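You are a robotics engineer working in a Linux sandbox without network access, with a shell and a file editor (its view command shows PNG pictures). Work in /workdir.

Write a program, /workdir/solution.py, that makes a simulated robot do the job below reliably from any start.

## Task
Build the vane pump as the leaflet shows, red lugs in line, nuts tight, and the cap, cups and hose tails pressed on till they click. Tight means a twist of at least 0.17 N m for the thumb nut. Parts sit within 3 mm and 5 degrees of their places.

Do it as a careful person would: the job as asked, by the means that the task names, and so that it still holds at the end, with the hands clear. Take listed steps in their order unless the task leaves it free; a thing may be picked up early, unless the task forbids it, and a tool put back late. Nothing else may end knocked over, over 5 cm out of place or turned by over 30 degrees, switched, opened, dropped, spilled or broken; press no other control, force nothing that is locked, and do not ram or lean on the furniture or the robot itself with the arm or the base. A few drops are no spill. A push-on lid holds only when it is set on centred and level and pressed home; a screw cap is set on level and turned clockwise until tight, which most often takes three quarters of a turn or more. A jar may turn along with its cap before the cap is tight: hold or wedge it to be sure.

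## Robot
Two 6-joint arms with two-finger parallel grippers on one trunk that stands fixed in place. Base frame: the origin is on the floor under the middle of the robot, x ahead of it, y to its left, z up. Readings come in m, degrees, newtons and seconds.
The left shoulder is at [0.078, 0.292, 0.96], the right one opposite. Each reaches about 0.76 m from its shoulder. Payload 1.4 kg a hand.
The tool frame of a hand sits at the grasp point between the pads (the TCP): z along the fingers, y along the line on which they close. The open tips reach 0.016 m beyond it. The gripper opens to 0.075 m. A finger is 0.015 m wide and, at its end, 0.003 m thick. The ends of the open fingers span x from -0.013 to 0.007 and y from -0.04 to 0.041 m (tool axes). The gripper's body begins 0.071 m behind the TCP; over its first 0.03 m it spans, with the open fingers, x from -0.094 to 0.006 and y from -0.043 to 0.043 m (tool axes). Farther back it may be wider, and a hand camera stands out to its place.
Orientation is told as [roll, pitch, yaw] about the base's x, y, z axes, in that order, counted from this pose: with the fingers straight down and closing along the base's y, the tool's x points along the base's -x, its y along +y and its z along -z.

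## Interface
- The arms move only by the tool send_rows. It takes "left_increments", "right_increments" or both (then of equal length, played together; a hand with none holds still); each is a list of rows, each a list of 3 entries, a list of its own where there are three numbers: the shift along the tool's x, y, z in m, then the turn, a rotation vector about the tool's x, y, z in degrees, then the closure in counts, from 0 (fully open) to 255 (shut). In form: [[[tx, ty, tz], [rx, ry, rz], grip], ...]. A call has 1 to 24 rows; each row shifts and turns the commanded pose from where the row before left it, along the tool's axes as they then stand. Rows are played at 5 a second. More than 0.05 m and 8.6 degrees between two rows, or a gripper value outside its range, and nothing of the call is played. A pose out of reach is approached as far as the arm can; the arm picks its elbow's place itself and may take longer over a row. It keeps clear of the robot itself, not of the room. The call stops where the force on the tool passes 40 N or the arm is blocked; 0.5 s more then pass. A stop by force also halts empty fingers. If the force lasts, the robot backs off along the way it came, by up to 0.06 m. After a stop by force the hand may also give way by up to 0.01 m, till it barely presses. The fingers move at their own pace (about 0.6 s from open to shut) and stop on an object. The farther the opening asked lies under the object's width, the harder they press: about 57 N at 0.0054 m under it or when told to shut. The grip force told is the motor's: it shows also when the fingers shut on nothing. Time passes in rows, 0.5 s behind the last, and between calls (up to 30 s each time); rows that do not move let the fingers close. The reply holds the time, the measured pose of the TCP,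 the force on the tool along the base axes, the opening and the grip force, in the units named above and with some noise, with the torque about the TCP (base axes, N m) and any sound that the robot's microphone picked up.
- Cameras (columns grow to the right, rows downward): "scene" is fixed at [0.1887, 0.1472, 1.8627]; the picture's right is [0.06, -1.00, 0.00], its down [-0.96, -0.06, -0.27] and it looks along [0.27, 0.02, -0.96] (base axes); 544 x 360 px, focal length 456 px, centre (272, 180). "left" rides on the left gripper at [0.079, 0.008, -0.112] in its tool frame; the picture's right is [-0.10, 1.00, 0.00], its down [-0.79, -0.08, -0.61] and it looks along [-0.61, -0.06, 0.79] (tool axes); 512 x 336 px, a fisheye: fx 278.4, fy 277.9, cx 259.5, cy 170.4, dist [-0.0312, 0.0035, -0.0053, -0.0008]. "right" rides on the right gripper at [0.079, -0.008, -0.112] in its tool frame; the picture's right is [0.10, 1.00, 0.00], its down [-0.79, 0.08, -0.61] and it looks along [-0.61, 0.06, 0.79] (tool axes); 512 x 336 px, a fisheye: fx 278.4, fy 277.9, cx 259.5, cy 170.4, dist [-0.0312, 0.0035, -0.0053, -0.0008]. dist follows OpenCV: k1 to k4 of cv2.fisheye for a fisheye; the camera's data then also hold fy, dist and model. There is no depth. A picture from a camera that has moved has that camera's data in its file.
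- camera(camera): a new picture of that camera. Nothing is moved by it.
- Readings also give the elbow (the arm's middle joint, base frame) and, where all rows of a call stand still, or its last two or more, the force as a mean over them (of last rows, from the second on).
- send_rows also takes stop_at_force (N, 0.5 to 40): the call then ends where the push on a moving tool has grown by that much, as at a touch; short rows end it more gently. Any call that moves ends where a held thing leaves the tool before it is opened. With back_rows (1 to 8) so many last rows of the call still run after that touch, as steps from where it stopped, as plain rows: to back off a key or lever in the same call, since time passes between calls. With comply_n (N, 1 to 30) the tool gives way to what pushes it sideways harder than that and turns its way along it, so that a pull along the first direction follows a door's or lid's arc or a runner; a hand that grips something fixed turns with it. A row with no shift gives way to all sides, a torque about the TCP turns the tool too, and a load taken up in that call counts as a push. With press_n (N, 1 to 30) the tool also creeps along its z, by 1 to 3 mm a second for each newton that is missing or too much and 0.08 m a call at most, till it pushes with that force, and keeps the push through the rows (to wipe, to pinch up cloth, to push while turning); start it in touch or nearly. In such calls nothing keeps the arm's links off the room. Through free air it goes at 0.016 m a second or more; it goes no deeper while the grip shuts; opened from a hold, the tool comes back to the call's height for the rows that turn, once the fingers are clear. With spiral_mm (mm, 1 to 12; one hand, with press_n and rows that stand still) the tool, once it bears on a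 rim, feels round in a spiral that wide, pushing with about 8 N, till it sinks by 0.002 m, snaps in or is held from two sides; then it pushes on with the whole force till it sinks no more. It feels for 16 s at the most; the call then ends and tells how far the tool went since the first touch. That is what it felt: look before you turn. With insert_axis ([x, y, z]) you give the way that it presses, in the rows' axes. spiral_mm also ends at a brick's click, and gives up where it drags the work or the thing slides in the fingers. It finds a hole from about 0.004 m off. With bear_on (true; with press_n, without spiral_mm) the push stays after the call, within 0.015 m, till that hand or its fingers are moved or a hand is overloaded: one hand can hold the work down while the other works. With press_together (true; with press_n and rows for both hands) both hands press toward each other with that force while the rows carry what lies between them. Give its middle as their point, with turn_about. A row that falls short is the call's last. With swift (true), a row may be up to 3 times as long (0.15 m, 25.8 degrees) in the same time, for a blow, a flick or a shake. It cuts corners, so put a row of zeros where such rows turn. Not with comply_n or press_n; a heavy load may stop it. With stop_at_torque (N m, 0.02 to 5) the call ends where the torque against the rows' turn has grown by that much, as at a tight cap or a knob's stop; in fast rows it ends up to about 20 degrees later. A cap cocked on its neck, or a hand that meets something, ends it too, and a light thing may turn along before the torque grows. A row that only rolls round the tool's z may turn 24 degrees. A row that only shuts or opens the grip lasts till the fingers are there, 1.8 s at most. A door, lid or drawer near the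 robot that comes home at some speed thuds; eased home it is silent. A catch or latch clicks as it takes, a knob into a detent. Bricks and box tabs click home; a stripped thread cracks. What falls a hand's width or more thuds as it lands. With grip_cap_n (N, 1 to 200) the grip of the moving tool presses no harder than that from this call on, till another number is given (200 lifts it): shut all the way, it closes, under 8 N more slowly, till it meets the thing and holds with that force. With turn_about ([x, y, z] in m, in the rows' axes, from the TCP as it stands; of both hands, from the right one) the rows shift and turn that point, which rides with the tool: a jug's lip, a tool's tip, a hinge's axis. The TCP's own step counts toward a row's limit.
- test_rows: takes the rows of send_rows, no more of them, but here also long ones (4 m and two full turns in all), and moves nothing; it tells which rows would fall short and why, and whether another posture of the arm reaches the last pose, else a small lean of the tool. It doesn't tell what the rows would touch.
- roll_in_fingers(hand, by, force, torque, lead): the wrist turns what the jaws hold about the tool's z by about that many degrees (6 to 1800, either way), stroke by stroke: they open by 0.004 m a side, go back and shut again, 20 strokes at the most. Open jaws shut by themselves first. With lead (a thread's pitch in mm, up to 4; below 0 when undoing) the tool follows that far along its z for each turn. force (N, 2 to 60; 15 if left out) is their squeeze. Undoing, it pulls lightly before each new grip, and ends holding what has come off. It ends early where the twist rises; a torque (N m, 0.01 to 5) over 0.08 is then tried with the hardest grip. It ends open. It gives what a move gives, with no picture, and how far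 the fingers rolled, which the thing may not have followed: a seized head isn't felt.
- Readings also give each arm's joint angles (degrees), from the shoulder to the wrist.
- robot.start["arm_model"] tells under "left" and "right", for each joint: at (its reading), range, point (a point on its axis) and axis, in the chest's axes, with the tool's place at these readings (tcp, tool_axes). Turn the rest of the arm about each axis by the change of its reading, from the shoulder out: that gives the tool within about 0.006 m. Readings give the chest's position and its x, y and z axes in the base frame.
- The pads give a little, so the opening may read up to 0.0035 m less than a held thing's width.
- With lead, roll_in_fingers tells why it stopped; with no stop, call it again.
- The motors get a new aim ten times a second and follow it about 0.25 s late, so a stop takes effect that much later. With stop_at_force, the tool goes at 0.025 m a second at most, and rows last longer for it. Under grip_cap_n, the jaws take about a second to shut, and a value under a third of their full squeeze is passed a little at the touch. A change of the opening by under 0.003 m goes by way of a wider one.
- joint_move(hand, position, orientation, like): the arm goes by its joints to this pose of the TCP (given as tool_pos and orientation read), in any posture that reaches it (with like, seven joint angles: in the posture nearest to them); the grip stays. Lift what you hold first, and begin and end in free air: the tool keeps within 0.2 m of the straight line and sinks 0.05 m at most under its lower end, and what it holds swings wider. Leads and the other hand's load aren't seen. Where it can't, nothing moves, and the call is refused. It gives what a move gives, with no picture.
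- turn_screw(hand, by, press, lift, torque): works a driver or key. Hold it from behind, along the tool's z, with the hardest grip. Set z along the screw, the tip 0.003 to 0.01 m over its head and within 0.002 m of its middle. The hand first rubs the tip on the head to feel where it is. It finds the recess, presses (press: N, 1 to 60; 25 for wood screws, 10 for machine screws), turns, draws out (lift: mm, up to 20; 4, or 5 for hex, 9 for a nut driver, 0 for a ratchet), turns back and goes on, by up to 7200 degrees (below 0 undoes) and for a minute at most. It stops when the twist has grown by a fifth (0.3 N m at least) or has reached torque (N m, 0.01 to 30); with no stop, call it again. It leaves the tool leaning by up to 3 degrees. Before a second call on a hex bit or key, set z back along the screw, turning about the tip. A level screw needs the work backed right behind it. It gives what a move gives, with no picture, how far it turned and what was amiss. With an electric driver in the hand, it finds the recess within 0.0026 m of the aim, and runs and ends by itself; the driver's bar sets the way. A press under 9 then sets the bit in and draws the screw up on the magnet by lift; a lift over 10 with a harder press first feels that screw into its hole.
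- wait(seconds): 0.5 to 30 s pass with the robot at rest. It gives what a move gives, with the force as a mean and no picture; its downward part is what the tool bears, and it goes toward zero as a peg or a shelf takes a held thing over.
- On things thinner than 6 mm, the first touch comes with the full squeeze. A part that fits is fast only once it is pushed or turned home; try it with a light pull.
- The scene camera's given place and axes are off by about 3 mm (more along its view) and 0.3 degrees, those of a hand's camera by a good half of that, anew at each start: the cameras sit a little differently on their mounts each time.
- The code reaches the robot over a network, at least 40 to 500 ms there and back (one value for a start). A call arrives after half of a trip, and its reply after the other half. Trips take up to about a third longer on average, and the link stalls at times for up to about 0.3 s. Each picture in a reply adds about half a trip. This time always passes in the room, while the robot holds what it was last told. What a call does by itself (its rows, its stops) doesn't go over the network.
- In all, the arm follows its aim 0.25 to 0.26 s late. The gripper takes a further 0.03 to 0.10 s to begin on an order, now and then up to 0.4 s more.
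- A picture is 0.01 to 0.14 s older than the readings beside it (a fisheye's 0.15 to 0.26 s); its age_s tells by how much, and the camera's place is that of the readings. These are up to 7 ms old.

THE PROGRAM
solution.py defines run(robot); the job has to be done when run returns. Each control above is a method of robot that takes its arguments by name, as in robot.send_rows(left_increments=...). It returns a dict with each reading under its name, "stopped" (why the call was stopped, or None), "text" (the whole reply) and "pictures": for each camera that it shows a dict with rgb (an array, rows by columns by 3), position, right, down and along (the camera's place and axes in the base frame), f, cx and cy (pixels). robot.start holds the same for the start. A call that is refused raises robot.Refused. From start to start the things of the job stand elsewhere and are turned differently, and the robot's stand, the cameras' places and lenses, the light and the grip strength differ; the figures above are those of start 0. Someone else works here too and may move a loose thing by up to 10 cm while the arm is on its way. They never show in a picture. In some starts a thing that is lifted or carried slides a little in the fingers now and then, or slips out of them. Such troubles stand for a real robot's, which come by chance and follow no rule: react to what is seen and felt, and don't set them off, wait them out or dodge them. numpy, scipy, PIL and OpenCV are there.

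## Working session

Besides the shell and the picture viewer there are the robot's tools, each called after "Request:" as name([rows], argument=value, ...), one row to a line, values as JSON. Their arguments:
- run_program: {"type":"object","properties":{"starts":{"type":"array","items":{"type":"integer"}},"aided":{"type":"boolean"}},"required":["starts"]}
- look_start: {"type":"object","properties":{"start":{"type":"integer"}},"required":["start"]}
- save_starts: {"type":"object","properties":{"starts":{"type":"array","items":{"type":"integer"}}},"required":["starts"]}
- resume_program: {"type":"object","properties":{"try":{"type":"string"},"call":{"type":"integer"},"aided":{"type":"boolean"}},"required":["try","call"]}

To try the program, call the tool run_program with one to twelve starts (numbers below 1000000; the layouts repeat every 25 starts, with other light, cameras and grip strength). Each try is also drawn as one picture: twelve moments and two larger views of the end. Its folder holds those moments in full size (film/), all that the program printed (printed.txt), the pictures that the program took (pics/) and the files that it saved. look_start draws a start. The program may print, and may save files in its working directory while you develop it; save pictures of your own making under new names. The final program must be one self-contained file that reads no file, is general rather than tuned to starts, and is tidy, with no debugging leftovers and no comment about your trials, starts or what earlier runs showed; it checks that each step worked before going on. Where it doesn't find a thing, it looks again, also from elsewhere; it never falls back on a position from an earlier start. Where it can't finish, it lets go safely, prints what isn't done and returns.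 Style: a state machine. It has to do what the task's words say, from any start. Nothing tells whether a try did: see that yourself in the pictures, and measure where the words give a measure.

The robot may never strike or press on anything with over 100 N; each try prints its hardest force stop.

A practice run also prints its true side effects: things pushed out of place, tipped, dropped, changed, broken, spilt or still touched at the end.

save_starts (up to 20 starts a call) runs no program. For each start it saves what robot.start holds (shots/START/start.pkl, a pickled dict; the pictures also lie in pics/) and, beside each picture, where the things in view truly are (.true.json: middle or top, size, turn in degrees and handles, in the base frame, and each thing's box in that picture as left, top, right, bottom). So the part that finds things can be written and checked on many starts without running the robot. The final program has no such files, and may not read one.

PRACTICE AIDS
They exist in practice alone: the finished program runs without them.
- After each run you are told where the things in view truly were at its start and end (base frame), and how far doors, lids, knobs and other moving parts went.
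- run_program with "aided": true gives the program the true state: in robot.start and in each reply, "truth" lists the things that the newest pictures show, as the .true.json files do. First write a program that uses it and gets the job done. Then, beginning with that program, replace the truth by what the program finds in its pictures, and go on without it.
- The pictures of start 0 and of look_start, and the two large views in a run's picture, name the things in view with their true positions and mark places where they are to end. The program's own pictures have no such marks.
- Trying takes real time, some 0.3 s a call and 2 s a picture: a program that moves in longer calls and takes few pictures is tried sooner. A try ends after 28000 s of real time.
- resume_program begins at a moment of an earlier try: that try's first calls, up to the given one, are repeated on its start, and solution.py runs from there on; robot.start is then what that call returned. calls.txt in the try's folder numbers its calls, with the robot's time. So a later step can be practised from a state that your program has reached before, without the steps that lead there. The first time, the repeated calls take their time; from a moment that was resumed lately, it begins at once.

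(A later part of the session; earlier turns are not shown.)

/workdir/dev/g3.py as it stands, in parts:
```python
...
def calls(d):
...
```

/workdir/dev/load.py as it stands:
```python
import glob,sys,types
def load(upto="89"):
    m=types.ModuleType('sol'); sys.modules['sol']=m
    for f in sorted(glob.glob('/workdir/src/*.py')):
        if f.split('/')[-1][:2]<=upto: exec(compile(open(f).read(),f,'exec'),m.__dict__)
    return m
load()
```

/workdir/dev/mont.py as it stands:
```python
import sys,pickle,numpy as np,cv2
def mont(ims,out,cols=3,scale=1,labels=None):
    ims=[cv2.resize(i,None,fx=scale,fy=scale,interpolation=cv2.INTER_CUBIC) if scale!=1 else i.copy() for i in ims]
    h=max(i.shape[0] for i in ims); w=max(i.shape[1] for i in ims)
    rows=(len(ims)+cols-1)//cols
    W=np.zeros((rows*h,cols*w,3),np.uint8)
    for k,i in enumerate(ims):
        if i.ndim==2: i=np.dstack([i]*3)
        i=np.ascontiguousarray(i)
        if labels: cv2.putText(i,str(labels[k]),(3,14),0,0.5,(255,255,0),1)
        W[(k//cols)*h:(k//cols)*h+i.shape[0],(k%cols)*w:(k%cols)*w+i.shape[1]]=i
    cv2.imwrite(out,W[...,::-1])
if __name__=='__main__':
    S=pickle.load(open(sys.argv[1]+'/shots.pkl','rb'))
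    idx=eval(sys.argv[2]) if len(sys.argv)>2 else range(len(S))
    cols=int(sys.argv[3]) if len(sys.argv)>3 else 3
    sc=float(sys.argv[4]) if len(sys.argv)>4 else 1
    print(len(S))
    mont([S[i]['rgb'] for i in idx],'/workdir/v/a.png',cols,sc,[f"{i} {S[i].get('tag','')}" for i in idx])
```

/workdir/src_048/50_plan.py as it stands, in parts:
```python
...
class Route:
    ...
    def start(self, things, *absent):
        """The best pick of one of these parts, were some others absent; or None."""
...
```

```bash
cd /workdir; python3 - <<'E'
import pickle
d=pickle.load(open('/workdir/shots/0/start.pkl','rb'))
print(d['arm_model']['left']['range'])
E
grep -A14 '^324 ' runs/048_start62/trace.txt | grep -v '^right\|^chest' | cut -c1-250; for s in 50 53 56 57 58 62 64 72 66 73 51; do grep -A30 '^## [4567] ' runs/048_start$s/log.txt | grep '^   way' | sed "s/^/$s /" | cut -c1-90; done | awk '{print}' | head -60
```

```text
[[-148.0, 173.0], [-88.0, 118.0], [0.0, 0.0], [2.0, 175.0], [-88.0, 88.0], [2.0, 178.0], [-118.0, 118.0]]
324 send_rows {'left_increments': 8}
time: 675.7
left_tool_pos: [0.4957, 0.0764, 0.8403]
left_orientation: [-0.4, -11.5, -87.5]
left_wrist_force: [0.0, -0.2, -0.3]
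left_wrist_torque: [0.02, -0.08, 0.02]
left_gripper_width: 0.0039
left_grasp_force: 34.0
left_joint angles: [28.1, 55.4, 0.0, 53.8, 65.2, 79.9, -58.9]
left_elbow: [0.2691, 0.1881, 1.1101]
50    way ['2.8@-31', '6.3@79'] [ 24.  47.  61.  42. 100.  23.]
50    way ['1.8@50', '100.3@160'] [ 15.  55.  45.  70.  60. -71.]
50    way ['1.5@-101', '2.6@149'] [25. 46. 61. 54. 97. 25.]
50    way ['3.4@-15', '100.0@-125'] [ 20.  62.  33.  73.  60. -66.]
53    way ['0.9@25', '1.5@-85'] [30. 53. 48. 71. 95. 27.]
53    way ['2.8@75', '100.5@-175'] [ 40.  51.  52.  62.  76. -47.]
53    way ['2.8@-78', '100.4@172'] [ 47.  50.  53.  61. 105.  46.]
53    way ['1.9@-70', '100.5@-180'] [ 34.  49.  57.  75.  90. -57.]
56    way ['2.7@-27', '3.4@83'] [ 28.  56.  46.  50. 101.  28.]
56    way ['3.8@52', '100.3@162'] [ 17.  56.  47.  63.  50. -66.]
56    way ['3.1@-96', '100.3@154'] [29. 54. 46. 61. 97. 31.]
56    way ['4.2@-13', '100.0@-123'] [ 22.  60.  38.  62.  51. -60.]
57    way ['2.7@-18', '3.6@92'] [ 36.  54.  48.  54. 106.  31.]
57    way ['3.1@63', '100.4@173'] [ 28.  53.  50.  64.  63. -60.]
57    way ['2.9@-88', '100.4@162'] [ 37.  53.  47.  65. 101.  33.]
57    way ['3.0@-3', '99.9@-113'] [ 33.  62.  33.  69.  65. -56.]
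58    way ['2.4@-17', '3.2@93'] [ 38.  50.  54.  58. 100.  35.]
58    way ['2.9@72', '10.6@-178'] [ 37.  50.  53.  70.  81. -54.]
58    way ['3.0@-86', '100.4@164'] [39. 52. 50. 72. 93. 37.]
58    way ['99.1@7', '99.9@-103'] [ 41.  62.  30.  79.  81. -49.]
62    way ['2.4@-30', '3.0@80'] [25. 45. 63. 52. 97. 24.]
62    way ['1.5@58', '100.4@168'] [ 24.  47.  58.  69.  80. -65.]
62    way ['3.4@152', '5.9@-98'] [27. 35. 80. 45. 98. 26.]
62    way ['5.4@-7', '7.5@-117'] [ 29.  54.  43.  75.  80. -58.]
62    way ['2.4@-7', '6.8@-117'] [ 28.  55.  45.  74.  80. -59.]
64    way ['2.8@-18', '3.6@92'] [ 37.  53.  51.  51. 107.  34.]
64    way ['1.5@66', '100.5@176'] [ 31.  59.  36.  73.  73. -57.]
64    way ['1.4@-87', '100.4@163'] [ 38.  51.  51.  61. 102.  37.]
64    way ['3.0@-2', '5.8@-112'] [ 33.  57.  41.  63.  65. -53.]
72    way ['5.8@-30', '6.4@80'] [ 25.  47.  61.  41. 102.  21.]
72    way ['6.2@51', '100.3@161'] [ 16.  53.  47.  68.  62. -71.]
72    way ['1.5@-100', '3.8@150'] [26. 45. 62. 52. 99. 24.]
72    way ['3.4@-14', '100.0@-124'] [ 21.  59.  37.  69.  63. -66.]
66    way ['2.7@27', '3.6@-83'] [ 28.  60.  38.  57. 105.  27.]
66    way ['4.0@61', '100.4@171'] [ 27.  67.  26.  62.  51. -51.]
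66    way ['3.4@-82', '100.4@168'] [ 43.  54.  51.  42. 116.  39.]
66    way ['6.7@-51', '100.3@-161'] [ 17.  59.  41.  68.  53. -67.]
73    way ['2.8@-17', '3.7@93'] [ 38.  51.  54.  48. 109.  32.]
73    way ['1.4@67', '100.5@177'] [ 32.  56.  41.  69.  75. -57.]
73    way ['1.4@-86', '10.7@164'] [ 39.  50.  53.  59. 104.  37.]
73    way ['2.9@-1', '5.3@-111'] [ 35.  57.  40.  62.  67. -53.]
51    way ['2.8@-25', '3.4@85'] [ 30.  53.  49.  46. 103.  27.]
51    way ['3.1@56', '100.4@166'] [ 21.  57.  41.  65.  61. -65.]
51    way ['1.5@-94', '11.2@156'] [31. 52. 50. 57. 99. 30.]
51    way ['4.1@-12', '6.3@-122'] [ 23.  56.  47.  55.  53. -60.]
```

```bash
cd /workdir; f() { grep -A$4 "^## $2 " runs/048_start$1/log.txt | grep -v 'heights\|  truth\|settle' | cut -c1-190 | head -$3; echo; }; f 56 9 62 90; f 56 12 75 140
```

```text
## 9 thumb nut right [2.8 1.  1.8 0. ] [ -8.  28. 140. -36.  93.   4.] at [ 461.1 -361.2  751.7] rest 0 
# APPROACH t 500.6 call 305 cpu 64 rss 198
   hover 0.68 0.80/118 [-0.   3.5  2.4 -0.1] miss [ 2.3 -0.5  1.4]
     shot 49 hover
# GRASP t 510.4 call 309 cpu 64 rss 198
   at 0.71/122 [-0.  -0.7  0.3  0.7]
     shot 50 at
   closed 20.8 30.8 [ 2.8 -1.3  0.3]
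   held 0.62/71 [-0.  -0.1  0.1 -0.4  0.3 -0.4] 0.67/71 [-0.  -1.5  0.1 -0.2  0.3 -1.1]
     shot 51 held
# CARRY t 519.3 call 317 cpu 64 rss 198
   goal lift 2.6 True [1.9 1.9] slide 0.7
# INSERT t 524.4 call 318 cpu 64 rss 198
   pump 0.64/337 [-0.   0.1  0.4 -2.6  0.8 -1.3]
   held 0.77/72 [ 0.  -0.5 -0.1 -0.1 -0.2 -0.2] 0.78/72 [-0.  -0.8 -0.   0.  -0.2 -0.4]
     shot 52 over
   way ['1.7@-45', '1.8@0', '1.8@-90'] [ 29.  59.  45.  30.  67. -23.]
     hover [-3.   0.6 -7. ]
   try (0, 0) [ 0.1  0.9 -2.8] [-3.8  4.7 -3.1] [-2.1  3.6 -4.3  0.6  0.   0.2]
   started [-0.7  2.  -3.5] pull [-0.4 -0.6  3.8] [-4.5 -4.2 -7.2]
# RELEASE t 539.7 call 328 cpu 65 rss 198
   release [ -1.1   1.4   9.5   0.3 -58.7  -0.1] h 11.5
# SCREW t 541.6 call 330 cpu 65 rss 198
   spanner 2.8 lean 50 75..-15 right
   stroke 75..-15 [ 1.9 -2.3  9.6] [2.5 1.  7.7] lag 0.6 tq 0.07 [-3.7 -4.6  0.4] w 20.8 31 turned 0
   stroke 75..-15 [-1.3 -1.1  1.6] [ 5.4  3.3 11.4] lag 0.2 tq 0.01 [3.  1.8 1.3] w 20.8 30 turned 89
   stroke 75..-15 [-1.1 -0.2  1.8] [ 8.5  4.1 17. ] lag 0.3 tq 0.10 [-4.2 -4.9  1.2] w 20.5 30 turned 179
   stroke 75..-15 [-1.7 -0.1 -0.9] [11.8  6.8 25.6] lag 0.4 tq 0.09 [-2.3 -3.   1.1] w 20.8 31 turned 269
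   stroke 75..-15 [ 0.1 -0.3  3.1] [16.   9.  38.7] lag -0.1 tq 0.05 [-2.6 -4.8  5.3] w 20.8 31 turned 358
   stroke 75..-15 [-3.7 -1.4 -6.5] [12.1  7.3 19.8] lag 0.3 tq 0.09 [-2.5 -1.9  1.2] w 20.8 30 turned 449
   !! []
   stroke 75..-15 [3.3 7.9 5.7] [14.8  6.  34.3] lag -0.6 tq 0.04 [-4.4 -3.9  7.5] w 20.5 30 turned 538
   stroke 75..-15 [-1.6 -0.1 -0.5] [14.7  5.5 35. ] lag -1.6 tq 0.05 [-2.3 -2.  12. ] w 20.8 31 turned 629
   !! ['stops so far: 1, the hardest at 40 N', 'stopped in row 2 (right hand): the force on the tool passed its limit at 40 N (the readings are from after the stop); the commanded pose is no
SCREW was interrupted: stopped in row 2 (right hand): the force on the tool passed its limit at 40 N (the readings are from after the stop); the commanded pose is now the measured one
# RECOVER t 642.6 call 364 cpu 65 rss 198
# SEARCH t 645.0 call 365 cpu 65 rss 198
   pump 0.71/1135 [ 0.1 -0.2  0.2  0.5  0.4 -2. ]
   SEARCH 10 of 11 gone [] new []
# INSPECT t 679.9 call 392 cpu 75 rss 198
   fingertips left (-30, 40) 0.7
# CHECK t 693.8 call 393 cpu 75 rss 198
   pump 0.76/186 [ 0.1 -0.2  0.5  0.6  0.9  0.1]
     shot 53 check
   seen h 4.4 score 0.74 TRUTH [1.1 2.7 5. ] foot 94 tilt 0 yaw -139.0
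   check 4.441434002093181 None True False False BAD
# SCREW t 693.8 call 394 cpu 76 rss 198
   spanner 2.2 lean 45 25..-75 left
   stroke 25..-75 [ 1.2 -0.2  0.8] [ 2.  -0.4  1.3] lag 0.5 tq 0.04 [-4.6 -0.1 -0.1] w 20.8 30 turned 561
   stroke 25..-75 [ 1.3 -0.1  1.9] [1.9 0.  0.7] lag 0.2 tq 0.04 [-5.   2.3 -0.3] w 20.5 31 turned 661
   stroke 25..-75 [0.6 1.  0.2] [ 1.9 -0.2  0.5] lag 0.7 tq 0.03 [-4.3  0.   0.1] w 20.5 29 turned 760
   stroke 25..-75 [ 0.8  1.1 -0. ] [ 1.9 -0.4  0.2] lag 0.6 tq 0.07 [-4.7  1.6  0.9] w 20.8 31 turned 860
   stroke 25..-75 [ 1.6 -0.  -0.3] [ 2.1 -0.5  0.1] lag 0.3 tq 0.06 [-2.  -0.4 -0.1] w 20.8 31 turned 959
   stroke 25..-75 [0.4 0.6 0.1] [2.  0.1 0.7] lag 0.4 tq 0.09 [-5.6  0.1 -0.8] w 20.5 31 turned 1059
   stroke 25..-75 [ 1.3  0.2 -0.1] [ 1.8 -0.5 -1.2] lag 0.6 tq 0.03 [-4.1  0.7 -1.7] w 20.8 30 turned 1158
   stroke 25..-75 [ 1.5  1.1 -0.3] [ 2.3 -0.9 -0.8] lag 0.5 tq 0.08 [-7.3  1.   0.1] w 20.8 31 turned 1258
   stroke 25..-75 [ 0.6  1.1 -0.2] [ 2.2 -0.3 -0.7] lag 0.4 tq 0.04 [-4.  -0.5 -1.6] w 20.8 30 turned 1357
   stroke 25..-75 [ 0.4  1.8 -0.4] [ 2.  -0.6 -0.6] lag 0.3 tq 0.04 [-5.2 -0.8 -0.8] w 20.8 30 turned 1457
   stroke 25..-75 [0.4 1.2 0. ] [ 1.6  0.4 -0.5] lag 0.4 tq 0.04 [-5.7  0.1  0.6] w 20.8 31 turned 1557
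   stroke 25..-75 [ 1.1  1.7 -1.2] [ 2.2 -0.7 -0.4] lag 0.0 tq 0.09 [-4.2  1.1 -0.3] w 20.8 31 turned 1656
   stroke 25..-75 [ 0.9  1.1 -0.9] [ 2.2 -0.6 -0.7] lag 0.4 tq 0.04 [-5.   1.4 -1.4] w 20.8 31 turned 1756
   stroke 25..-75 [ 1.6  1.4 -0.6] [ 2.1 -0.7 -0.1] lag 0.5 tq 0.05 [-4.1  0.   0.3] w 20.8 30 turned 1856

## 12 ball bearing right [2.8 1.1 1.7 0. ] [ 4. 76. 39. 21. 91.  3.] at [ 713.4 -249.9  744.2] rest 0 
# APPROACH t 1344.8 call 608 cpu 81 rss 198
   hover 0.56 0.79/205 [-0.  -0.6 -1.8  0.3] miss [-1.4 -2.4 -3.9]
     shot 65 hover
# GRASP t 1349.8 call 611 cpu 81 rss 198
   at 0.69/207 [-0.  -0.2 -1.2 -0.4]
     shot 66 at
   closed 26.7 32.6 [ 4.6 -0.   5.4]
# CHOOSE t 1362.4 call 621 cpu 81 rss 198
## 12 ball bearing right [2.8 1.  1.7 0. ] [ 4. 76. 40. 21. 91.  3.] at [ 712.6 -252.9  744. ] rest 0 
# APPROACH t 1362.4 call 621 cpu 81 rss 198
   hover 0.60 0.78/205 [ 0.  -2.4  0.4 -0.5] miss [-0.1 -0.6  1. ]
     shot 67 hover
# GRASP t 1365.0 call 624 cpu 81 rss 198
   at 0.66/207 [-0.   0.3 -0.7  0.1]
     shot 68 at
   closed 28.6 32.2 [ 1.1  1.6 -0.3]
   held 0.65/153 [ 0.  -0.3 -0.  -0.   0.2 -0.4] 0.66/152 [ 0.1 -1.2 -0.  -0.   0.1 -0.6]
     shot 69 held
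# CARRY t 1377.8 call 635 cpu 82 rss 198
   goal lift 5.1 True [1.8 1.8] slide 0.5
# INSERT t 1381.9 call 636 cpu 82 rss 198
   pump 0.61/779 [-0.2  0.  -0.  -1.5 -0.4 -0. ]
   held 0.70/147 [-0.1  0.6  0.1  0.  -0.  -0.2] 0.70/148 [-0.1  1.1  0.1  0.2 -0.1 -0.4]
     shot 70 over
   way ['1.7@0', '2.2@135', '2.6@-180'] [36. 48. 65. 24. 92.  5.]
     hover [ 2.  -0.8 -5.2]
   try (0, 0) [ 6.3  0.2 -1.6] [-0.3  1.  -6. ] [-0.2 -0.  -6.7  0.3  0.1 -0.1]
# RELEASE t 1391.8 call 643 cpu 82 rss 198
   release [-0.2 -0.   2.5  0.3  0.1 -0.1] h 4.5
# CHECK t 1395.8 call 646 cpu 82 rss 198
   pump 0.71/542 [-0.2  0.1  0.  -2.   0.1 -0.5]
     shot 71 check
   seen h 2.1 score 0.39 TRUTH [1.1 2.5 3.6] foot 97 tilt 8 yaw 120.0
   check None None True False False BAD
# PUSH t 1395.8 call 647 cpu 82 rss 198
   fingertips left (-30, 30) 0.3
   pump 0.71/735 [ 0.2 -0.   0.  -0.1  1.3  0.3]
     shot 72 check
   seen h 3.5 score 0.33 TRUTH [1.1 2.5 3.6] foot 97 tilt 8 yaw 120.0
   press 4 [-1.7 -2.3  1.9  0.2 -0.2  0.5] [1.  0.3 3.9] False
   press 8 [-2.3 -2.1  0.4  0.1  0.1  0.6] [-1.2  0.3  8.3] False
   press 12 [-2.9 -1.3 -1.2  0.2  0.   0.8] [-3.   2.1 12.1] False
   felt [-1.4 -2.2  3.1 -0.7  0.1  0.1]
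# CHECK t 1421.9 call 661 cpu 83 rss 198
   pump 0.76/645 [0.1 0.  0.  0.4 1.6 0.4]
     shot 73 check
   seen h 0.4 score 0.37 TRUTH [1.1 2.5 3.6] foot 96 tilt 9 yaw 119.0
   check None 3.129895157170215 True False False BAD
# PUSH t 1421.9 call 662 cpu 83 rss 198
   fingertips left (-30, 30) 0.3
   pump 0.74/695 [ 0.2  0.1  0.2  0.7  2.9 -0.9]
     shot 74 check
   seen h 3.1 score 0.33 TRUTH [1.1 2.5 3.6] foot 96 tilt 9 yaw 119.0
   press 4 [-4.4  1.5  1.9  0.2 -0.1  0.3] [-5.3  2.5  3.4] False
   press 8 [-5.4  0.9  0.7  0.  -0.3  0.3] [-6.4  2.2  7.2] False
   press 12 [-6.3  1.4 -0.6  0.2  0.   0.5] [-1.2  2.2 11.7] False
   felt [-4.3  1.5  3.  -0.4  0.2 -0.1]
# CHECK t 1440.7 call 674 cpu 84 rss 198
   pump 0.73/710 [ 0.1 -0.   0.1  0.7  1.7  0.9]
     shot 75 check
   seen h 3.5 score 0.38 TRUTH [1.1 2.5 3.6] foot 97 tilt 8 yaw 118.0
   check None 2.9956279420622067 True False False BAD
# PUSH t 1440.7 call 675 cpu 84 rss 198
   fingertips left (-30, 30) 0.3
   pump 0.72/717 [ 0.2  0.  -0.1 -0.6  0.5 -0.4]
     shot 76 check
   seen h 0.6 score 0.33 TRUTH [1.1 2.5 3.6] foot 97 tilt 8 yaw 118.0
   press 4 [ 0.2 -0.5  2.4 -0.1 -0.   0.1] [-5.2  3.1  4. ] False
   press 8 [-0.2 -0.   0.9  0.2 -0.1  0.3] [-2.8  1.6  7.8] False
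   press 12 [-0.9  0.7 -0.5  0.4 -0.1  0.5] [-3.4  1.5 12.9] False
   felt [ 1.2  0.7  3.7 -0.1 -0.  -0.5]
# CHECK t 1459.4 call 687 cpu 85 rss 198
   pump 0.75/612 [ 0.1  0.  -0.1  0.9  1.   0.5]
     shot 77 check
```

```bash
cd /workdir/dev; cat g3.py | head -30; python - <<'E'
from g3 import calls
for c in calls('/workdir/runs/048_start56')[329:352]:
    t=c['text']; L={l.split(':')[0]:l.split(':',1)[1] for l in t.splitlines() if ':' in l}
    print(c['head'][:70], L.get('right_tool_pos'), L.get('right_orientation'), L.get('right_joint angles'), L.get('right_wrist_force'), L.get('right_gripper_width'), [l[:100] for l in t.splitlines() if not l.startswith(('left','right','chest','time'))])
E
```

```text
import load; from sol import *
import re,json,glob,sys
np.set_printoptions(linewidth=220,suppress=True,precision=1)
def calls(d):
    out={}
    for blk in re.split(r'(?m)^(?=\d+ [a-z_]+ \{)',open(d+'/trace.txt').read())[1:]:
        n,name=blk.split()[:2]; c=dict(name=name,head=blk.splitlines()[0],text=blk)
        for side in SIGN:
            m=re.search(side+r'_tool_pos: (\[.*\])',blk)
            if m:
                R=Rotation.from_euler('xyz',eval(re.search(side+r'_orientation: (\[.*\])',blk)[1]),degrees=True).as_matrix()
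                c[side]=pose(eval(m[1]),R@FINGERS_DOWN); c['t']=float(re.search(r'time: (\S+)',blk)[1])
                c[side+'q']=np.delete(eval(re.search(side+r'_joint angles: (\[.*\])',blk)[1]),2)
                c[side+'f']=np.array(eval(re.search(side+r'_wrist_force: (\[.*\])',blk)[1]))
        out[int(n)]=c
    return out
if __name__=='__main__':
  A=[]
  for d in sorted(glob.glob('/workdir/runs/%s'%sys.argv[1])):
    C=calls(d)
    F=sorted((f for f in glob.glob(d+'/pics/*.json') if '/000_' not in f),key=lambda f:int(f.split('/')[-1].split('_')[0])); N=[n for n in C if C[n]['name']=='camera']; assert len(F)==len(N),(len(F),len(N))
    for f,n in zip(F,N):
        side=f.split('_')[-1][:-5]
        j=json.load(open(f)); c=C.get(n-1)
        if side not in c: continue
        eye=pose(j['position'],np.array([j['right'],j['down'],j['along']]).T); rd=eye@inverse(nominal_mount(side))
        dq=joint_angles(side,rd)-joint_angles(side,c[side]); dp=(rd-c[side])[:3,3]*1e3
        A.append((np.linalg.norm(dp),d[-7:],n,dp,dq,c['head'][-30:],c[side+'q']))
  x=np.array([a[0] for a in A]); print(len(x),np.percentile(x,[10,50,80,90,95,99]))
  for a in sorted(A,key=lambda a:-a[0])[:14]: print('%.1f'%a[0],*a[1:])Traceback (most recent call last):
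  File "<stdin>", line 2, in <module>
KeyError: slice(329, 352, None)
```

```bash
cd /workdir/dev; cat > tr.py <<'E'
import sys
from g3 import calls
C=calls('/workdir/runs/'+sys.argv[1]); side=sys.argv[2]
for n in range(int(sys.argv[3]),int(sys.argv[4])):
    c=C[n]; t=c['text']; L={l.split(':')[0]:l.split(':',1)[1] for l in t.splitlines() if ':' in l}
    print(c['head'].replace('_increments','').replace('send_rows ','')[:50], *(L.get(side+k,'') for k in ('_tool_pos','_orientation','_joint angles','_wrist_force','_gripper_width')), [l[:160] for l in t.splitlines()[1:] if l and not l.startswith(('left','right','chest','time'))] or '')
E
python tr.py 048_start56 right 329 356
```

```text
329 {'right': 1}  [0.5883, 0.0519, 0.8711]  [4.5, -46.8, -0.3]  [37.8, 61.6, 0.0, 45.4, 30.8, 112.8, 27.3]  [8.7, 6.6, 0.0]  0.0208 
330 {'right': 1}  [0.5869, 0.051, 0.8712]  [4.3, -46.7, -0.2]  [37.8, 61.2, 0.0, 46.1, 30.7, 112.8, 27.3]  [4.8, 2.8, -0.6]  0.0359 
331 {'right': 2}  [0.5815, 0.0515, 0.8719]  [4.3, -51.7, -0.5]  [39.1, 55.8, 0.0, 59.0, 18.8, 116.1, 26.1]  [6.8, 5.4, -0.5]  0.0359 
332 {'right': 15}  [0.5898, 0.0433, 0.8816]  [-5.2, -53.9, 80.4]  [25.7, 60.6, 0.0, 47.8, 29.0, 52.9, -37.1]  [-5.6, -1.9, 0.0]  0.03 
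333 joint_move {'hand': 'right', 'position': [0.58  [0.5877, 0.0441, 0.8782]  [-4.4, -53.8, 79.9]  [25.8, 60.8, 0.0, 48.1, 29.0, 52.7, -37.0]  [2.5, 1.3, 1.1]  0.03 
334 {'right': 3}  [0.5867, 0.0461, 0.8774]  [-4.5, -53.8, 80.1]  [26.0, 60.8, 0.0, 48.2, 28.7, 52.7, -37.0]  [1.3, 0.5, 0.9]  0.03 
335 {'right': 3}  [0.5878, 0.044, 0.8753]  [-4.4, -53.7, 79.9]  [25.8, 61.0, 0.0, 48.4, 28.6, 52.7, -37.0]  [-4.5, -1.9, -0.4]  0.03 
336 {'right': 14, 'grip_cap_n': 32}  [0.5854, 0.0568, 0.8753]  [7.1, -51.5, -18.6]  [41.2, 67.0, 0.0, 35.3, 38.9, 127.5, 42.7]  [-3.7, -4.6, 0.4]  0.0208 
337 {'right': 21}  [0.5866, 0.0446, 0.8732]  [-3.8, -54.1, 79.2]  [25.9, 60.6, 0.0, 49.7, 27.2, 52.5, -36.4]  [-5.4, -1.9, 1.0]  0.0297 
338 {'right': 14, 'grip_cap_n': 32}  [0.5883, 0.0591, 0.879]  [8.2, -51.9, -19.9]  [41.2, 67.9, 0.0, 32.8, 39.8, 127.8, 43.1]  [3.0, 1.8, 1.3]  0.0208 
339 {'right': 23}  [0.5882, 0.0464, 0.8733]  [-4.0, -54.0, 79.0]  [26.0, 61.1, 0.0, 48.7, 27.4, 53.0, -36.0]  [-5.0, -2.6, 0.5]  0.0297 
340 {'right': 14, 'grip_cap_n': 32}  [0.5928, 0.0606, 0.8848]  [10.0, -52.7, -21.3]  [41.1, 68.0, 0.0, 32.1, 39.0, 127.9, 42.8]  [-4.2, -4.9, 1.2]  0.0205 
341 {'right': 24}  [0.5893, 0.0474, 0.8702]  [-3.6, -53.8, 79.1]  [26.0, 62.5, 0.0, 46.7, 28.7, 52.7, -36.4]  [-6.2, -1.2, -0.5]  0.0297 
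342 {'right': 2}  [0.5894, 0.0474, 0.8702]  [-3.6, -53.8, 79.0]  [26.0, 62.5, 0.0, 46.7, 28.7, 52.7, -36.4]  [-6.7, -2.6, -0.3]  0.0297 
343 {'right': 14, 'grip_cap_n': 32}  [0.5979, 0.064, 0.8937]  [12.3, -53.1, -23.1]  [40.9, 69.3, 0.0, 28.2, 40.2, 127.5, 42.9]  [-2.3, -3.0, 1.1]  0.0208 
344 {'right': 24}  [0.5915, 0.0493, 0.8705]  [-1.3, -53.9, 62.4]  [28.1, 56.2, 0.0, 60.0, 14.7, 64.0, -21.7]  [-6.3, -3.0, 0.0]  0.0297 
345 {'right': 5}  [0.593, 0.0482, 0.874]  [-3.5, -53.9, 78.8]  [25.9, 63.7, 0.0, 43.4, 30.6, 52.7, -36.3]  [-4.7, -1.7, 0.5]  0.0297 
346 {'right': 14, 'grip_cap_n': 32}  [0.6038, 0.067, 0.9072]  [15.4, -54.7, -26.3]  [41.1, 70.5, 0.0, 24.0, 41.0, 128.7, 43.1]  [-2.6, -4.8, 5.3]  0.0208 
347 {'right': 24}  [0.5888, 0.0525, 0.8628]  [1.8, -52.4, 37.6]  [32.4, 53.3, 0.0, 67.4, 7.1, 84.1, -3.2]  [4.0, 2.6, -1.3]  0.0297 
348 {'right': 8}  [0.5911, 0.0482, 0.8637]  [-1.6, -53.0, 77.4]  [26.0, 65.4, 0.0, 41.7, 32.1, 52.7, -36.3]  [-5.8, -2.7, 0.0]  0.0297 
349 joint_move {'hand': 'right', 'position': [0.59  [0.5924, 0.0488, 0.8672]  [-2.6, -53.1, 78.5]  [26.0, 65.4, 0.0, 41.1, 32.4, 52.7, -36.7]  [-4.2, -1.6, -0.6]  0.0297 
350 {'right': 3}  [0.5958, 0.0491, 0.876]  [-3.8, -53.6, 79.4]  [25.9, 65.4, 0.0, 39.6, 33.1, 52.7, -36.8]  [3.0, 1.6, -0.1]  0.0297 
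351 {'right': 3}  [0.5917, 0.0497, 0.8637]  [-2.4, -53.0, 78.4]  [26.1, 65.7, 0.0, 41.3, 32.1, 52.7, -36.7]  [3.1, 1.5, -0.7]  0.0297 
352 {'right': 14, 'grip_cap_n': 32}  [0.6017, 0.0666, 0.8874]  [13.0, -52.8, -23.7]  [40.8, 73.6, 0.0, 20.9, 43.2, 127.1, 43.2]  [-2.5, -1.9, 1.2]  0.0208 
353 {'right': 24}  [0.6041, 0.0663, 0.892]  [13.5, -53.2, -24.1]  [40.7, 73.9, 0.0, 19.5, 43.6, 127.3, 42.8]  [-2.2, -3.3, 0.6]  0.0297 
354 joint_move {'hand': 'right', 'position': [0.60  [0.599, 0.061, 0.8722]  [9.4, -52.0, -20.8]  [40.6, 73.7, 0.0, 23.3, 42.8, 127.2, 42.8]  [5.5, 4.6, -1.0]  0.0297 
355 joint_move {'hand': 'right', 'position': [0.60  [0.5986, 0.0609, 0.8706]  [9.1, -51.9, -20.6]  [40.6, 73.6, 0.0, 23.8, 42.6, 127.2, 42.8]  [2.1, 2.5, -0.6]  0.0297 
```

```bash
cd /workdir; for s in 50 53 56 57 58 62 64 72 66; do echo "== $s"; awk '/^## 12 /{f=1} /^## 13 /{f=0} f' runs/048_start$s/log.txt | grep 'try\|sink\|release\|TRUTH\|felt\|goal' | cut -c1-120; done
```

```text
== 50
   goal lift 0.9 True [1.9 1.9] slide 1.0
   try (0, 0) [ 6.3 -0.6 -1.3] [ 0.3 -0.7 -9.5] [  0.7  -0.8 -10.7  -0.1   0.1  -0.3]
   release [ 0.7 -0.8 -1.5 -0.1  0.1 -0.3] h 0.3
   seen h 0.1 score 0.56 TRUTH [0.3 0.6 0.6] foot 97 tilt 0 yaw -134.0
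   seen h -0.1 score 0.54 TRUTH [0.3 0.6 0.6] foot 97 tilt 0 yaw -134.0
   felt [ 2.4 -2.5  1.4 -0.6  0.3  0.1]
   seen h -0.1 score 0.46 TRUTH [0.3 0.6 0.6] foot 97 tilt 0 yaw -134.0
== 53
   goal lift 3.8 True [1. 1.] slide 1.4
   try (0, 0) [3.5 1.5 1. ] [-0.6 -1.1 -4.7] [ 0.2 -1.1 -6.3  0.1  0.   0. ]
   release [ 0.2 -1.1  2.9  0.1  0.   0. ] h 2.2
   seen h 0.1 score 0.53 TRUTH [-0.5 -0.7  0.6] foot 97 tilt 0 yaw 0.0
   seen h 0.1 score 0.55 TRUTH [-0.5 -0.7  0.6] foot 97 tilt 0 yaw 0.0
   felt [-0.3 -1.8  0.2 -0.1 -0.1  0.2]
   seen h 0.0 score 0.55 TRUTH [-0.5 -0.7  0.6] foot 97 tilt 0 yaw 0.0
== 56
   goal lift 5.1 True [1.8 1.8] slide 0.5
   try (0, 0) [ 6.3  0.2 -1.6] [-0.3  1.  -6. ] [-0.2 -0.  -6.7  0.3  0.1 -0.1]
   release [-0.2 -0.   2.5  0.3  0.1 -0.1] h 4.5
   seen h 2.1 score 0.39 TRUTH [1.1 2.5 3.6] foot 97 tilt 8 yaw 120.0
   seen h 3.5 score 0.33 TRUTH [1.1 2.5 3.6] foot 97 tilt 8 yaw 120.0
   felt [-1.4 -2.2  3.1 -0.7  0.1  0.1]
   seen h 0.4 score 0.37 TRUTH [1.1 2.5 3.6] foot 96 tilt 9 yaw 119.0
   seen h 3.1 score 0.33 TRUTH [1.1 2.5 3.6] foot 96 tilt 9 yaw 119.0
   felt [-4.3  1.5  3.  -0.4  0.2 -0.1]
   seen h 3.5 score 0.38 TRUTH [1.1 2.5 3.6] foot 97 tilt 8 yaw 118.0
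   seen h 0.6 score 0.33 TRUTH [1.1 2.5 3.6] foot 97 tilt 8 yaw 118.0
   felt [ 1.2  0.7  3.7 -0.1 -0.  -0.5]
   seen h 3.0 score 0.35 TRUTH [1.1 2.5 3.6] foot 97 tilt 8 yaw 116.0
   goal lift 2.2 True [1.9 1.9] slide 1.3
   try (0, 0) [ 2.3  0.1 -0.7] [-0.3  0.9 -5.8] [ 0.9  0.2 -8.   0.1 -0.2  0.1]
   release [ 0.9  0.2  1.2  0.1 -0.2  0.1] h 2.4
   seen h 0.0 score 0.43 TRUTH [1.1 2.5 0.6] foot 97 tilt 0 yaw 116.0
   seen h 0.0 score 0.45 TRUTH [1.1 2.5 0.6] foot 97 tilt 0 yaw 116.0
   felt [ 0.4 -0.2 -0.5 -0.6  0.1 -0.3]
   seen h -0.2 score 0.38 TRUTH [1.1 2.5 0.6] foot 97 tilt 0 yaw 116.0
== 57
   goal lift 3.0 True [1.1 1.1] slide 0.9
   try (0, 0) [4.  0.3 1. ] [-1.3 -1.2 -5.4] [-0.1 -1.  -6.4  0.   0.1  0.1]
   release [-0.1 -1.   2.8  0.   0.1  0.1] h 2.2
   seen h 0.0 score 0.46 TRUTH [ 0.7 -0.8  0.6] foot 97 tilt 0 yaw 24.0
   seen h -0.1 score 0.50 TRUTH [ 0.7 -0.8  0.6] foot 97 tilt 0 yaw 24.0
   felt [ 1.1 -1.3  0.9 -0.4  0.1 -0.2]
   seen h 0.1 score 0.47 TRUTH [ 0.7 -0.8  0.6] foot 97 tilt 0 yaw 23.0
== 58
   goal lift 4.5 True [1.1 1.1] slide 0.7
   try (0, 0) [2.7 0.7 1.4] [-0.9 -0.6 -4.1] [-0.1  1.5 -5.4  0.1 -0.1  0.1]
   release [-0.1  1.5  3.8  0.1 -0.1  0.1] h 2.9
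   seen h 0.3 score 0.51 TRUTH [1.4 0.8 0.6] foot 97 tilt 0 yaw 32.0
   seen h -0.2 score 0.49 TRUTH [1.4 0.8 0.6] foot 97 tilt 0 yaw 32.0
   felt [-0.7 -1.8  2.1 -0.5  0.1 -0.2]
   seen h -0.2 score 0.50 TRUTH [1.4 0.8 0.6] foot 97 tilt 0 yaw 32.0
== 62
   goal lift 2.5 True [2.9 2.9] slide 0.4
   try (0, 0) [ 5.  -0.1 -0.8] [-1.9 -0.4 -5.5] [-1.2 -0.2 -8.3  0.3 -0.1 -0.2]
   release [-1.2 -0.2  0.9  0.3 -0.1 -0.2] h 2.2
   seen h 0.0 score 0.58 TRUTH [0.1 0.5 0.6] foot 97 tilt 0 yaw 23.0
   seen h 0.0 score 0.38 TRUTH [0.1 0.5 0.6] foot 97 tilt 0 yaw 23.0
   felt [-2.7 -1.6  0.9 -0.9  0.1  0.3]
   seen h 0.1 score 0.44 TRUTH [0.1 0.5 0.6] foot 97 tilt 0 yaw 23.0
== 64
   goal lift 3.4 True [1. 1.] slide 0.5
   try (0, 0) [4.  0.5 1.1] [-2.9 -2.2 -3.4] [-1.2 -1.7 -5.9  0.2 -0.  -0.3]
   release [-1.2 -1.7  3.3  0.2 -0.  -0.3] h 2.6
   seen h -0.2 score 0.58 TRUTH [ 1.6 -0.5  0.6] foot 97 tilt 0 yaw 147.0
   seen h -0.0 score 0.54 TRUTH [ 1.6 -0.5  0.6] foot 97 tilt 0 yaw 147.0
   felt [-3.   0.8 -0.5 -0.2  0.1  0.1]
   seen h -0.1 score 0.53 TRUTH [ 1.6 -0.5  0.6] foot 97 tilt 0 yaw 147.0
== 72
   goal lift 5.1 True [1.2 1.2] slide 0.3
   try (0, 0) [ 0.8  0.7 -1.2] [-3.6  2.7 -3.1] [-2.3  2.6 -5.   0.1 -0.2 -0.2]
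   release [-2.3  2.6  4.2  0.1 -0.2 -0.2] h 5.8
   seen h -0.0 score 0.44 TRUTH [-0.2  2.5  0.6] foot 97 tilt 0 yaw -58.0
   seen h 0.0 score 0.44 TRUTH [-0.2  2.5  0.6] foot 97 tilt 0 yaw -58.0
   felt [ 0.8 -2.8 -0.4 -0.7  0.1 -0.2]
   seen h -0.1 score 0.45 TRUTH [-0.2  2.5  0.6] foot 97 tilt 0 yaw -58.0
== 66
   goal lift 4.1 True [1.7 1.7] slide 0.7
   try (0, 0) [5.6 0.3 0.3] [ 0.2  0.3 -5.1] [ 0.8  2.1 -6.4 -0.1 -0.2  0.2]
   release [ 0.8  2.1  2.8 -0.1 -0.2  0.2] h 2.9
   seen h 0.0 score 0.55 TRUTH [ 0.3 -1.3  0.6] foot 97 tilt 0 yaw -46.0
   seen h -0.0 score 0.50 TRUTH [ 0.3 -1.3  0.6] foot 97 tilt 0 yaw -46.0
   felt [-1.2 -2.5  0.8 -0.2  0.1  0.2]
   seen h -0.2 score 0.45 TRUTH [ 0.3 -1.3  0.6] foot 97 tilt 0 yaw -46.0
```

```bash
cd /workdir; f() { awk "/^## $2 /{f=1} /^## $(($2+1)) /{f=0} f" runs/048_start$1/log.txt | grep -v 'heights\|  truth\|settle' | cut -c1-170 | head -$3; echo; }; f 58 0 30; f 62 0 24; f 58 8 110
```

```text
## 0 dowel pin left [2.  0.7 1.3 0. ] [28. 66. 57. 15. 87. -2.] at [612.2   3.3 753.3] rest 0 
# APPROACH t 69.0 call 42 cpu 23 rss 201
   hover 0.41 0.44/61 [-0.   1.7  2.3 -1.6] miss [-0.4  1.4  3.2]
     shot 0 hover
# GRASP t 91.1 call 44 cpu 23 rss 201
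   at 0.14/61 [ 0.  -0.8  0.2  0.7]
     shot 1 at
   closed 26.0 0.0 [ 0.4 -1.3  0.6]
# CHOOSE t 99.4 call 51 cpu 23 rss 201
## 0 dowel pin left [2.  0.7 1.3 0.1] [28. 66. 57. 15. 87. -3.] at [613.1   5.8 752.4] rest 0 
# APPROACH t 99.4 call 51 cpu 23 rss 201
   hover 0.41 0.44/61 [ 0.   2.6 -2.  -1. ] miss [-0.8  1.8 -2. ]
     shot 2 hover
# GRASP t 102.1 call 54 cpu 23 rss 201
   at 0.14/61 [-0.   0.2 -0.2  0.2]
     shot 3 at
   closed 26.0 0.0 [-1.5 -0.3  1.5]
# SEARCH t 109.3 call 60 cpu 23 rss 201
   pump 0.85/1052 [-0.   0.1  0.   0.2 -0.6 -0.2]
   SEARCH 20 of 20 gone [] new []
# CHOOSE t 140.2 call 86 cpu 40 rss 201
## 0 dowel pin left [2.  0.7 1.3 0. ] [28. 66. 57. 15. 87. -2.] at [611.7   3.  753.2] rest 0 
# APPROACH t 140.2 call 86 cpu 40 rss 201
   hover 0.41 0.44/61 [-0.   1.4  0.8 -1.1] miss [-3.2 -2.2 -0.8]
     shot 4 hover
# GRASP t 163.2 call 89 cpu 41 rss 201
   at 0.25/61 [0.  0.4 0.5 0.3]
     shot 5 at
   closed 6.5 48.9 [ 0.2 -0.6  0.4]
   held 0.69/22 [ 0.1 -0.1 -0.1 -0.7 -0.3 -0.3] 0.71/22 [ 0.3 -1.2 -0.1 -0.7 -0.3 -0.1]

## 0 dowel pin left [6.1 5.3 0.8 0. ] [25. 62. 61. 26. 94. 10.] at [589.7  62.7 753.7] rest 0 
# APPROACH t 78.5 call 42 cpu 22 rss 202
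   hover 0.00 0.00/0 [0. 0. 0. 0.] miss [-0.3  0.1  2.9]
     shot 0 hover
# SEARCH t 101.8 call 44 cpu 22 rss 202
   pump 0.78/837 [ 0.1  0.1  0.   0.3  0.3 -0.4]
   SEARCH 20 of 20 gone [] new []
# CHOOSE t 142.7 call 70 cpu 51 rss 202
## 0 dowel pin left [4.3 3.4 0.8 2.3] [25. 62. 60. 26. 94. 10.] at [591.   63.1 753.4] rest 0 
# APPROACH t 142.7 call 70 cpu 51 rss 202
   hover 0.00 0.00/0 [0. 0. 0. 0.] miss [-0.3 -1.3  3.2]
     shot 1 hover
# SEARCH t 177.4 call 73 cpu 51 rss 202
   pump 0.78/742 [ 0.2  0.   0.1  0.4  0.2 -0.6]
   SEARCH 20 of 20 gone [] new []
# CHOOSE t 218.2 call 99 cpu 76 rss 202
## 0 dowel pin left [4.3 3.5 0.8 2.4] [25. 62. 61. 26. 94. 10.] at [590.1  63.4 753.4] rest 0 
# APPROACH t 218.2 call 99 cpu 76 rss 202
   hover 0.00 0.00/0 [0. 0. 0. 0.] miss [-1.8 -0.2  2.2]
     shot 2 hover
# SEARCH t 250.3 call 102 cpu 77 rss 202
   pump 0.77/852 [ 0.1  0.1 -0.  -0.   0.3  0. ]
   SEARCH 20 of 20 gone [] new []
# CHOOSE t 291.3 call 128 cpu 101 rss 202

## 8 end plate left [0.7 0.3 0.4 0. ] [-10.  56.  70.  47.  81. -56.] at [529.2 385.6 750.3] rest 0 
# APPROACH t 458.0 call 278 cpu 57 rss 201
   hover 0.38 0.49/306 [ 0.1 -0.1  1.5  1.4] miss [0.8 0.2 0.3]
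     shot 45 hover
# GRASP t 466.4 call 282 cpu 57 rss 201
   at 0.51/278 [1.2 0.4 0.9 0.6]
     shot 46 at
   closed 37.4 53.9 [ 0.9 -0.4  0.6]
   held 0.22/251 [ 0.2  0.2 -0.9 -0.6 -0.  -0.9] 0.27/251 [ 1.7  1.2 -2.6  0.7 -0.8 -3.5]
     shot 47 held
# CARRY t 474.9 call 290 cpu 58 rss 201
   goal lift 1.0 True [0.4 0.4] slide 1.0
# INSERT t 479.1 call 291 cpu 58 rss 201
   pump 0.73/286 [-0.2 -0.5  0.3 -0.6  2.7  0.6]
   held 0.25/211 [ 0.2 -0.4  0.1 -0.6 -0.1  0.7] 0.26/203 [ 0.8 -5.5 -5.3 -0.9 -0.6  6.9]
     shot 48 over
   way ['0.0@0', '0.4@45', '0.4@-45'] [ 39.  54.  45.  70.  85. -22.]
     hover [-0.8 -1.2 -0.6]
   try (0, 0) [ 2.9  1.1 -3.4] [ 0.8 -1.5 -4.6] [ 1.3 -0.9 -6.2 -0.2  0.1 -0.1]
   sink [ 1.6 -0.9 16.9  0.8  0.2  0.3] h 18.9 [-4.1  3.5  6. ]
   sink [ 3.4 -2.  15.8 -0.2 -0.9 -0.6] h 17.8 [-5.5  2.5  3.5]
   sink [ 1.7 -2.2 15.4  0.7 -1.  -0.7] h 17.4 [-2.4  1.8  5.6]
   sink [ 1.5 -2.1 15.   0.2 -0.9 -0.7] h 17.0 [-4.9  3.   5.1]
# CARRY t 500.3 call 303 cpu 58 rss 201
   goal lift 0.6 True [1.9 1.9] slide 1.2
# INSERT t 502.4 call 305 cpu 58 rss 201
   pump 0.72/337 [-0.1 -0.3 -0.  -2.1  0.7  0.2]
   held 0.22/217 [ 0.1  1.  -0.4  0.4  0.1  0.1] 0.36/203 [ 1.1  1.2  1.8  0.4 -2.3  0.4]
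     shot 49 over
   way ['0.1@0', '0.4@45', '0.5@-45'] [ 39.  55.  42.  71.  85. -22.]
     hover [-0.1  0.4 -0.1]
   try (0, 0) [ 4.  -1.9  0.7] [-3.5 -4.9 -0.1] [-1.6 -5.2 -7.1  0.3  0.  -0.5]
   sink [-2.1 -5.4 16.6  1.1 -0.2 -0. ] h 16.3 [ 2.3 -1.9  5.9]
   sink [-2.5 -5.  16.8  0.5 -0.5  0.2] h 16.5 [ 2.2 -2.8  3.4]
   sink [-1.1 -6.8 17.6 -0.2 -0.5  0. ] h 17.2 [ 1.2 -0.8  4.6]
   sink [-0.3 -7.5 17.3 -0.2 -0.5 -0. ] h 16.9 [ 1.5 -0.8  6.2]
# CARRY t 523.3 call 317 cpu 59 rss 201
   goal lift 0.3 True [3.3 3.3] slide 0.8
# INSERT t 525.6 call 319 cpu 59 rss 201
   pump 0.72/336 [-0.1 -0.3 -0.  -2.   0.8  0.4]
   held 0.27/218 [ 1.2 -0.2 -3.5 -0.2 -0.7 -0.2] 0.32/213 [ 1.8  0.2 -2.9  0.4 -0.9 -1.2]
     shot 50 over
   way ['0.1@0', '0.4@45', '0.5@-45'] [ 39.  53.  47.  68.  85. -23.]
     hover [-0.2 -0.8 -1.1]
   try (0, 0) [ 3.6 -0.6 -3.7] [ 1.9 -0.5 -4. ] [ 2.6 -2.6 -5.5 -0.5  0.3  0.1]
   sink [ 2.8 -2.7 17.5  0.6  0.3  0.4] h 19.5 [-4.3  3.4  4. ]
   sink [ 2.2 -3.3 16.3  0.1  0.9  0. ] h 18.3 [-4.2  2.6  2.6]
   sink [ 2.2 -3.9 15.6  0.  -0.  -0.4] h 17.6 [-4.2  3.2  5.2]
   sink [ 2.4 -4.  15.1 -0.2 -0.4 -0.8] h 17.1 [-4.2  2.2  5.8]
# CARRY t 544.5 call 329 cpu 59 rss 201
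   goal lift 0.0 False [4.3 4.8] slide 1.2
# SET_DOWN t 552.8 call 332 cpu 61 rss 201
   held 0.30/255 [ 0.1  1.  -3.1 -0.8 -1.   0.7] 0.30/254 [-0.6  2.9  2.7  1.6 -0.7 -3.7]
     shot 51 down
   down [ 0.1 -0.   4. ]
# CHOOSE t 559.4 call 338 cpu 61 rss 201
## 8 end plate left [1.2 0.1 1.1 0. ] [ -3.  38. 107.  15.  83. -18.] at [477.7 312.4 749.8] rest 0 
# APPROACH t 559.4 call 338 cpu 61 rss 201
   hover 0.48 0.62/321 [ 3.2 -1.2 -0.4  2. ] miss [1.6 0.4 2.9]
     shot 52 hover
# GRASP t 564.0 call 342 cpu 61 rss 201
   at 0.59/300 [-0.1  0.7 -0.3  0.5]
     shot 53 at
   closed 37.4 53.9 [-1.2  1.8  1.2]
   held 0.22/269 [ 0.1 -0.  -2.8 -0.8 -0.  -0. ] 0.22/269 [ 0.2 -0.1 -2.8 -1.   0.   0.3]
     shot 54 held
# CARRY t 571.5 call 349 cpu 62 rss 201
   goal lift 0.0 True [1. 1.] slide 0.8
   !! ['stopped in row 12 (left hand): the held thing left the tool; the commanded pose is now the measured one']
CARRY was interrupted: stopped in row 12 (left hand): the held thing left the tool; the commanded pose is now the measured one
# RECOVER t 575.6 call 351 cpu 62 rss 201
# SEARCH t 577.8 call 352 cpu 62 rss 201
   pump 0.78/1280 [-0.1 -0.3 -0.1 -0.4 -0.2 -1.5]
   SEARCH 12 of 12 gone [] new ['end plate(493,247,10)r0/0.75']
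# CHOOSE t 607.9 call 378 cpu 72 rss 201
## 8 end plate left [2.1 1.  1.1 0. ] [  8.  50.  83.  49. 108.  97.] at [493.6 247.4 750.2] rest 0 
# APPROACH t 607.9 call 378 cpu 72 rss 201
   hover 0.66 0.73/320 [0.4 1.2 2.5 1.4] miss [ 1.3 -1.   1.2]
     shot 55 hover
# GRASP t 624.8 call 381 cpu 73 rss 201
   at 0.72/300 [0.  0.9 1.4 0.8]
     shot 56 at
   closed 37.2 54.0 [ 0.7 -2.5  2.4]
   held 0.03/271 [-0.  -0.   0.5 -1.  -0.1  0.2] 0.08/297 [-0.1  3.4  0.6  6.4  0.4 14.4]
     shot 57 held
# RECOVER t 632.5 call 388 cpu 73 rss 201
   !! ['stopped in row 1 (left hand): the held thing left the tool; the commanded pose is now the measured one']
RECOVER was interrupted: stopped in row 1 (left hand): the held thing left the tool; the commanded pose is now the measured one
# RECOVER t 634.3 call 390 cpu 73 rss 201
# SEARCH t 636.5 call 391 cpu 73 rss 201
   pump 0.63/1285 [ 0.1 -0.3  0.3 -0.9 -0.6 -1.2]
   SEARCH 12 of 12 gone [] new ['end plate(500,248,10)r0/0.70']
# CHOOSE t 668.1 call 417 cpu 86 rss 201
## 8 end plate left [2.1 1.  1.1 0. ] [  8.  52.  80.  52. 108. 100.] at [500.1 248.9 750.5] rest 0 
# APPROACH t 668.1 call 417 cpu 87 rss 201
   hover 0.68 0.75/320 [-0.1 -0.3  1.7  1.1] miss [ 1.8 -0.4  0.9]
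     shot 58 hover
# GRASP t 688.5 call 420 cpu 87 rss 201
   at 0.71/301 [-0.   0.6  0.2  0.6]
     shot 59 at
   closed 37.2 54.2 [ 0.2 -0.3  1.2]
   held 0.75/269 [ 0.   0.  -0.2 -1.3 -0.1 -0.1] 0.75/269 [ 0.   0.  -0.2 -1.3 -0.1 -0.1]
     shot 60 held
# CARRY t 695.6 call 427 cpu 87 rss 201
   goal lift 0.0 True [1.1 1.1] slide 1.3
# INSERT t 703.6 call 429 cpu 87 rss 201
   pump 0.68/248 [-0.7 -0.5 -0.  -1.7  1.5  1.2]
   held 0.75/228 [ 0.  -0.1  0.1  0.1 -0.  -0.1] 0.75/229 [ 0.  -0.1  0.1  0.1 -0.  -0.1]
     shot 61 over
   way ['0.6@0', '0.9@45', '1.2@-45'] [ 36.  50.  53.  68.  70. -68.]
```

```bash
cd /workdir/dev; python - <<'E'
import cv2
from mont import mont
L=[('58',0),('58',1),('62',0),('58',45),('58',46),('58',47),('58',52),('58',54),('58',57)]
mont([cv2.resize(cv2.imread('/workdir/runs/048_start%s/s%03d.jpg'%e)[0:560,200:860,::-1],None,fx=.75,fy=.75,interpolation=cv2.INTER_AREA) for e in L],'/workdir/v/a.png',3)
E
```

```text
(no output)
```

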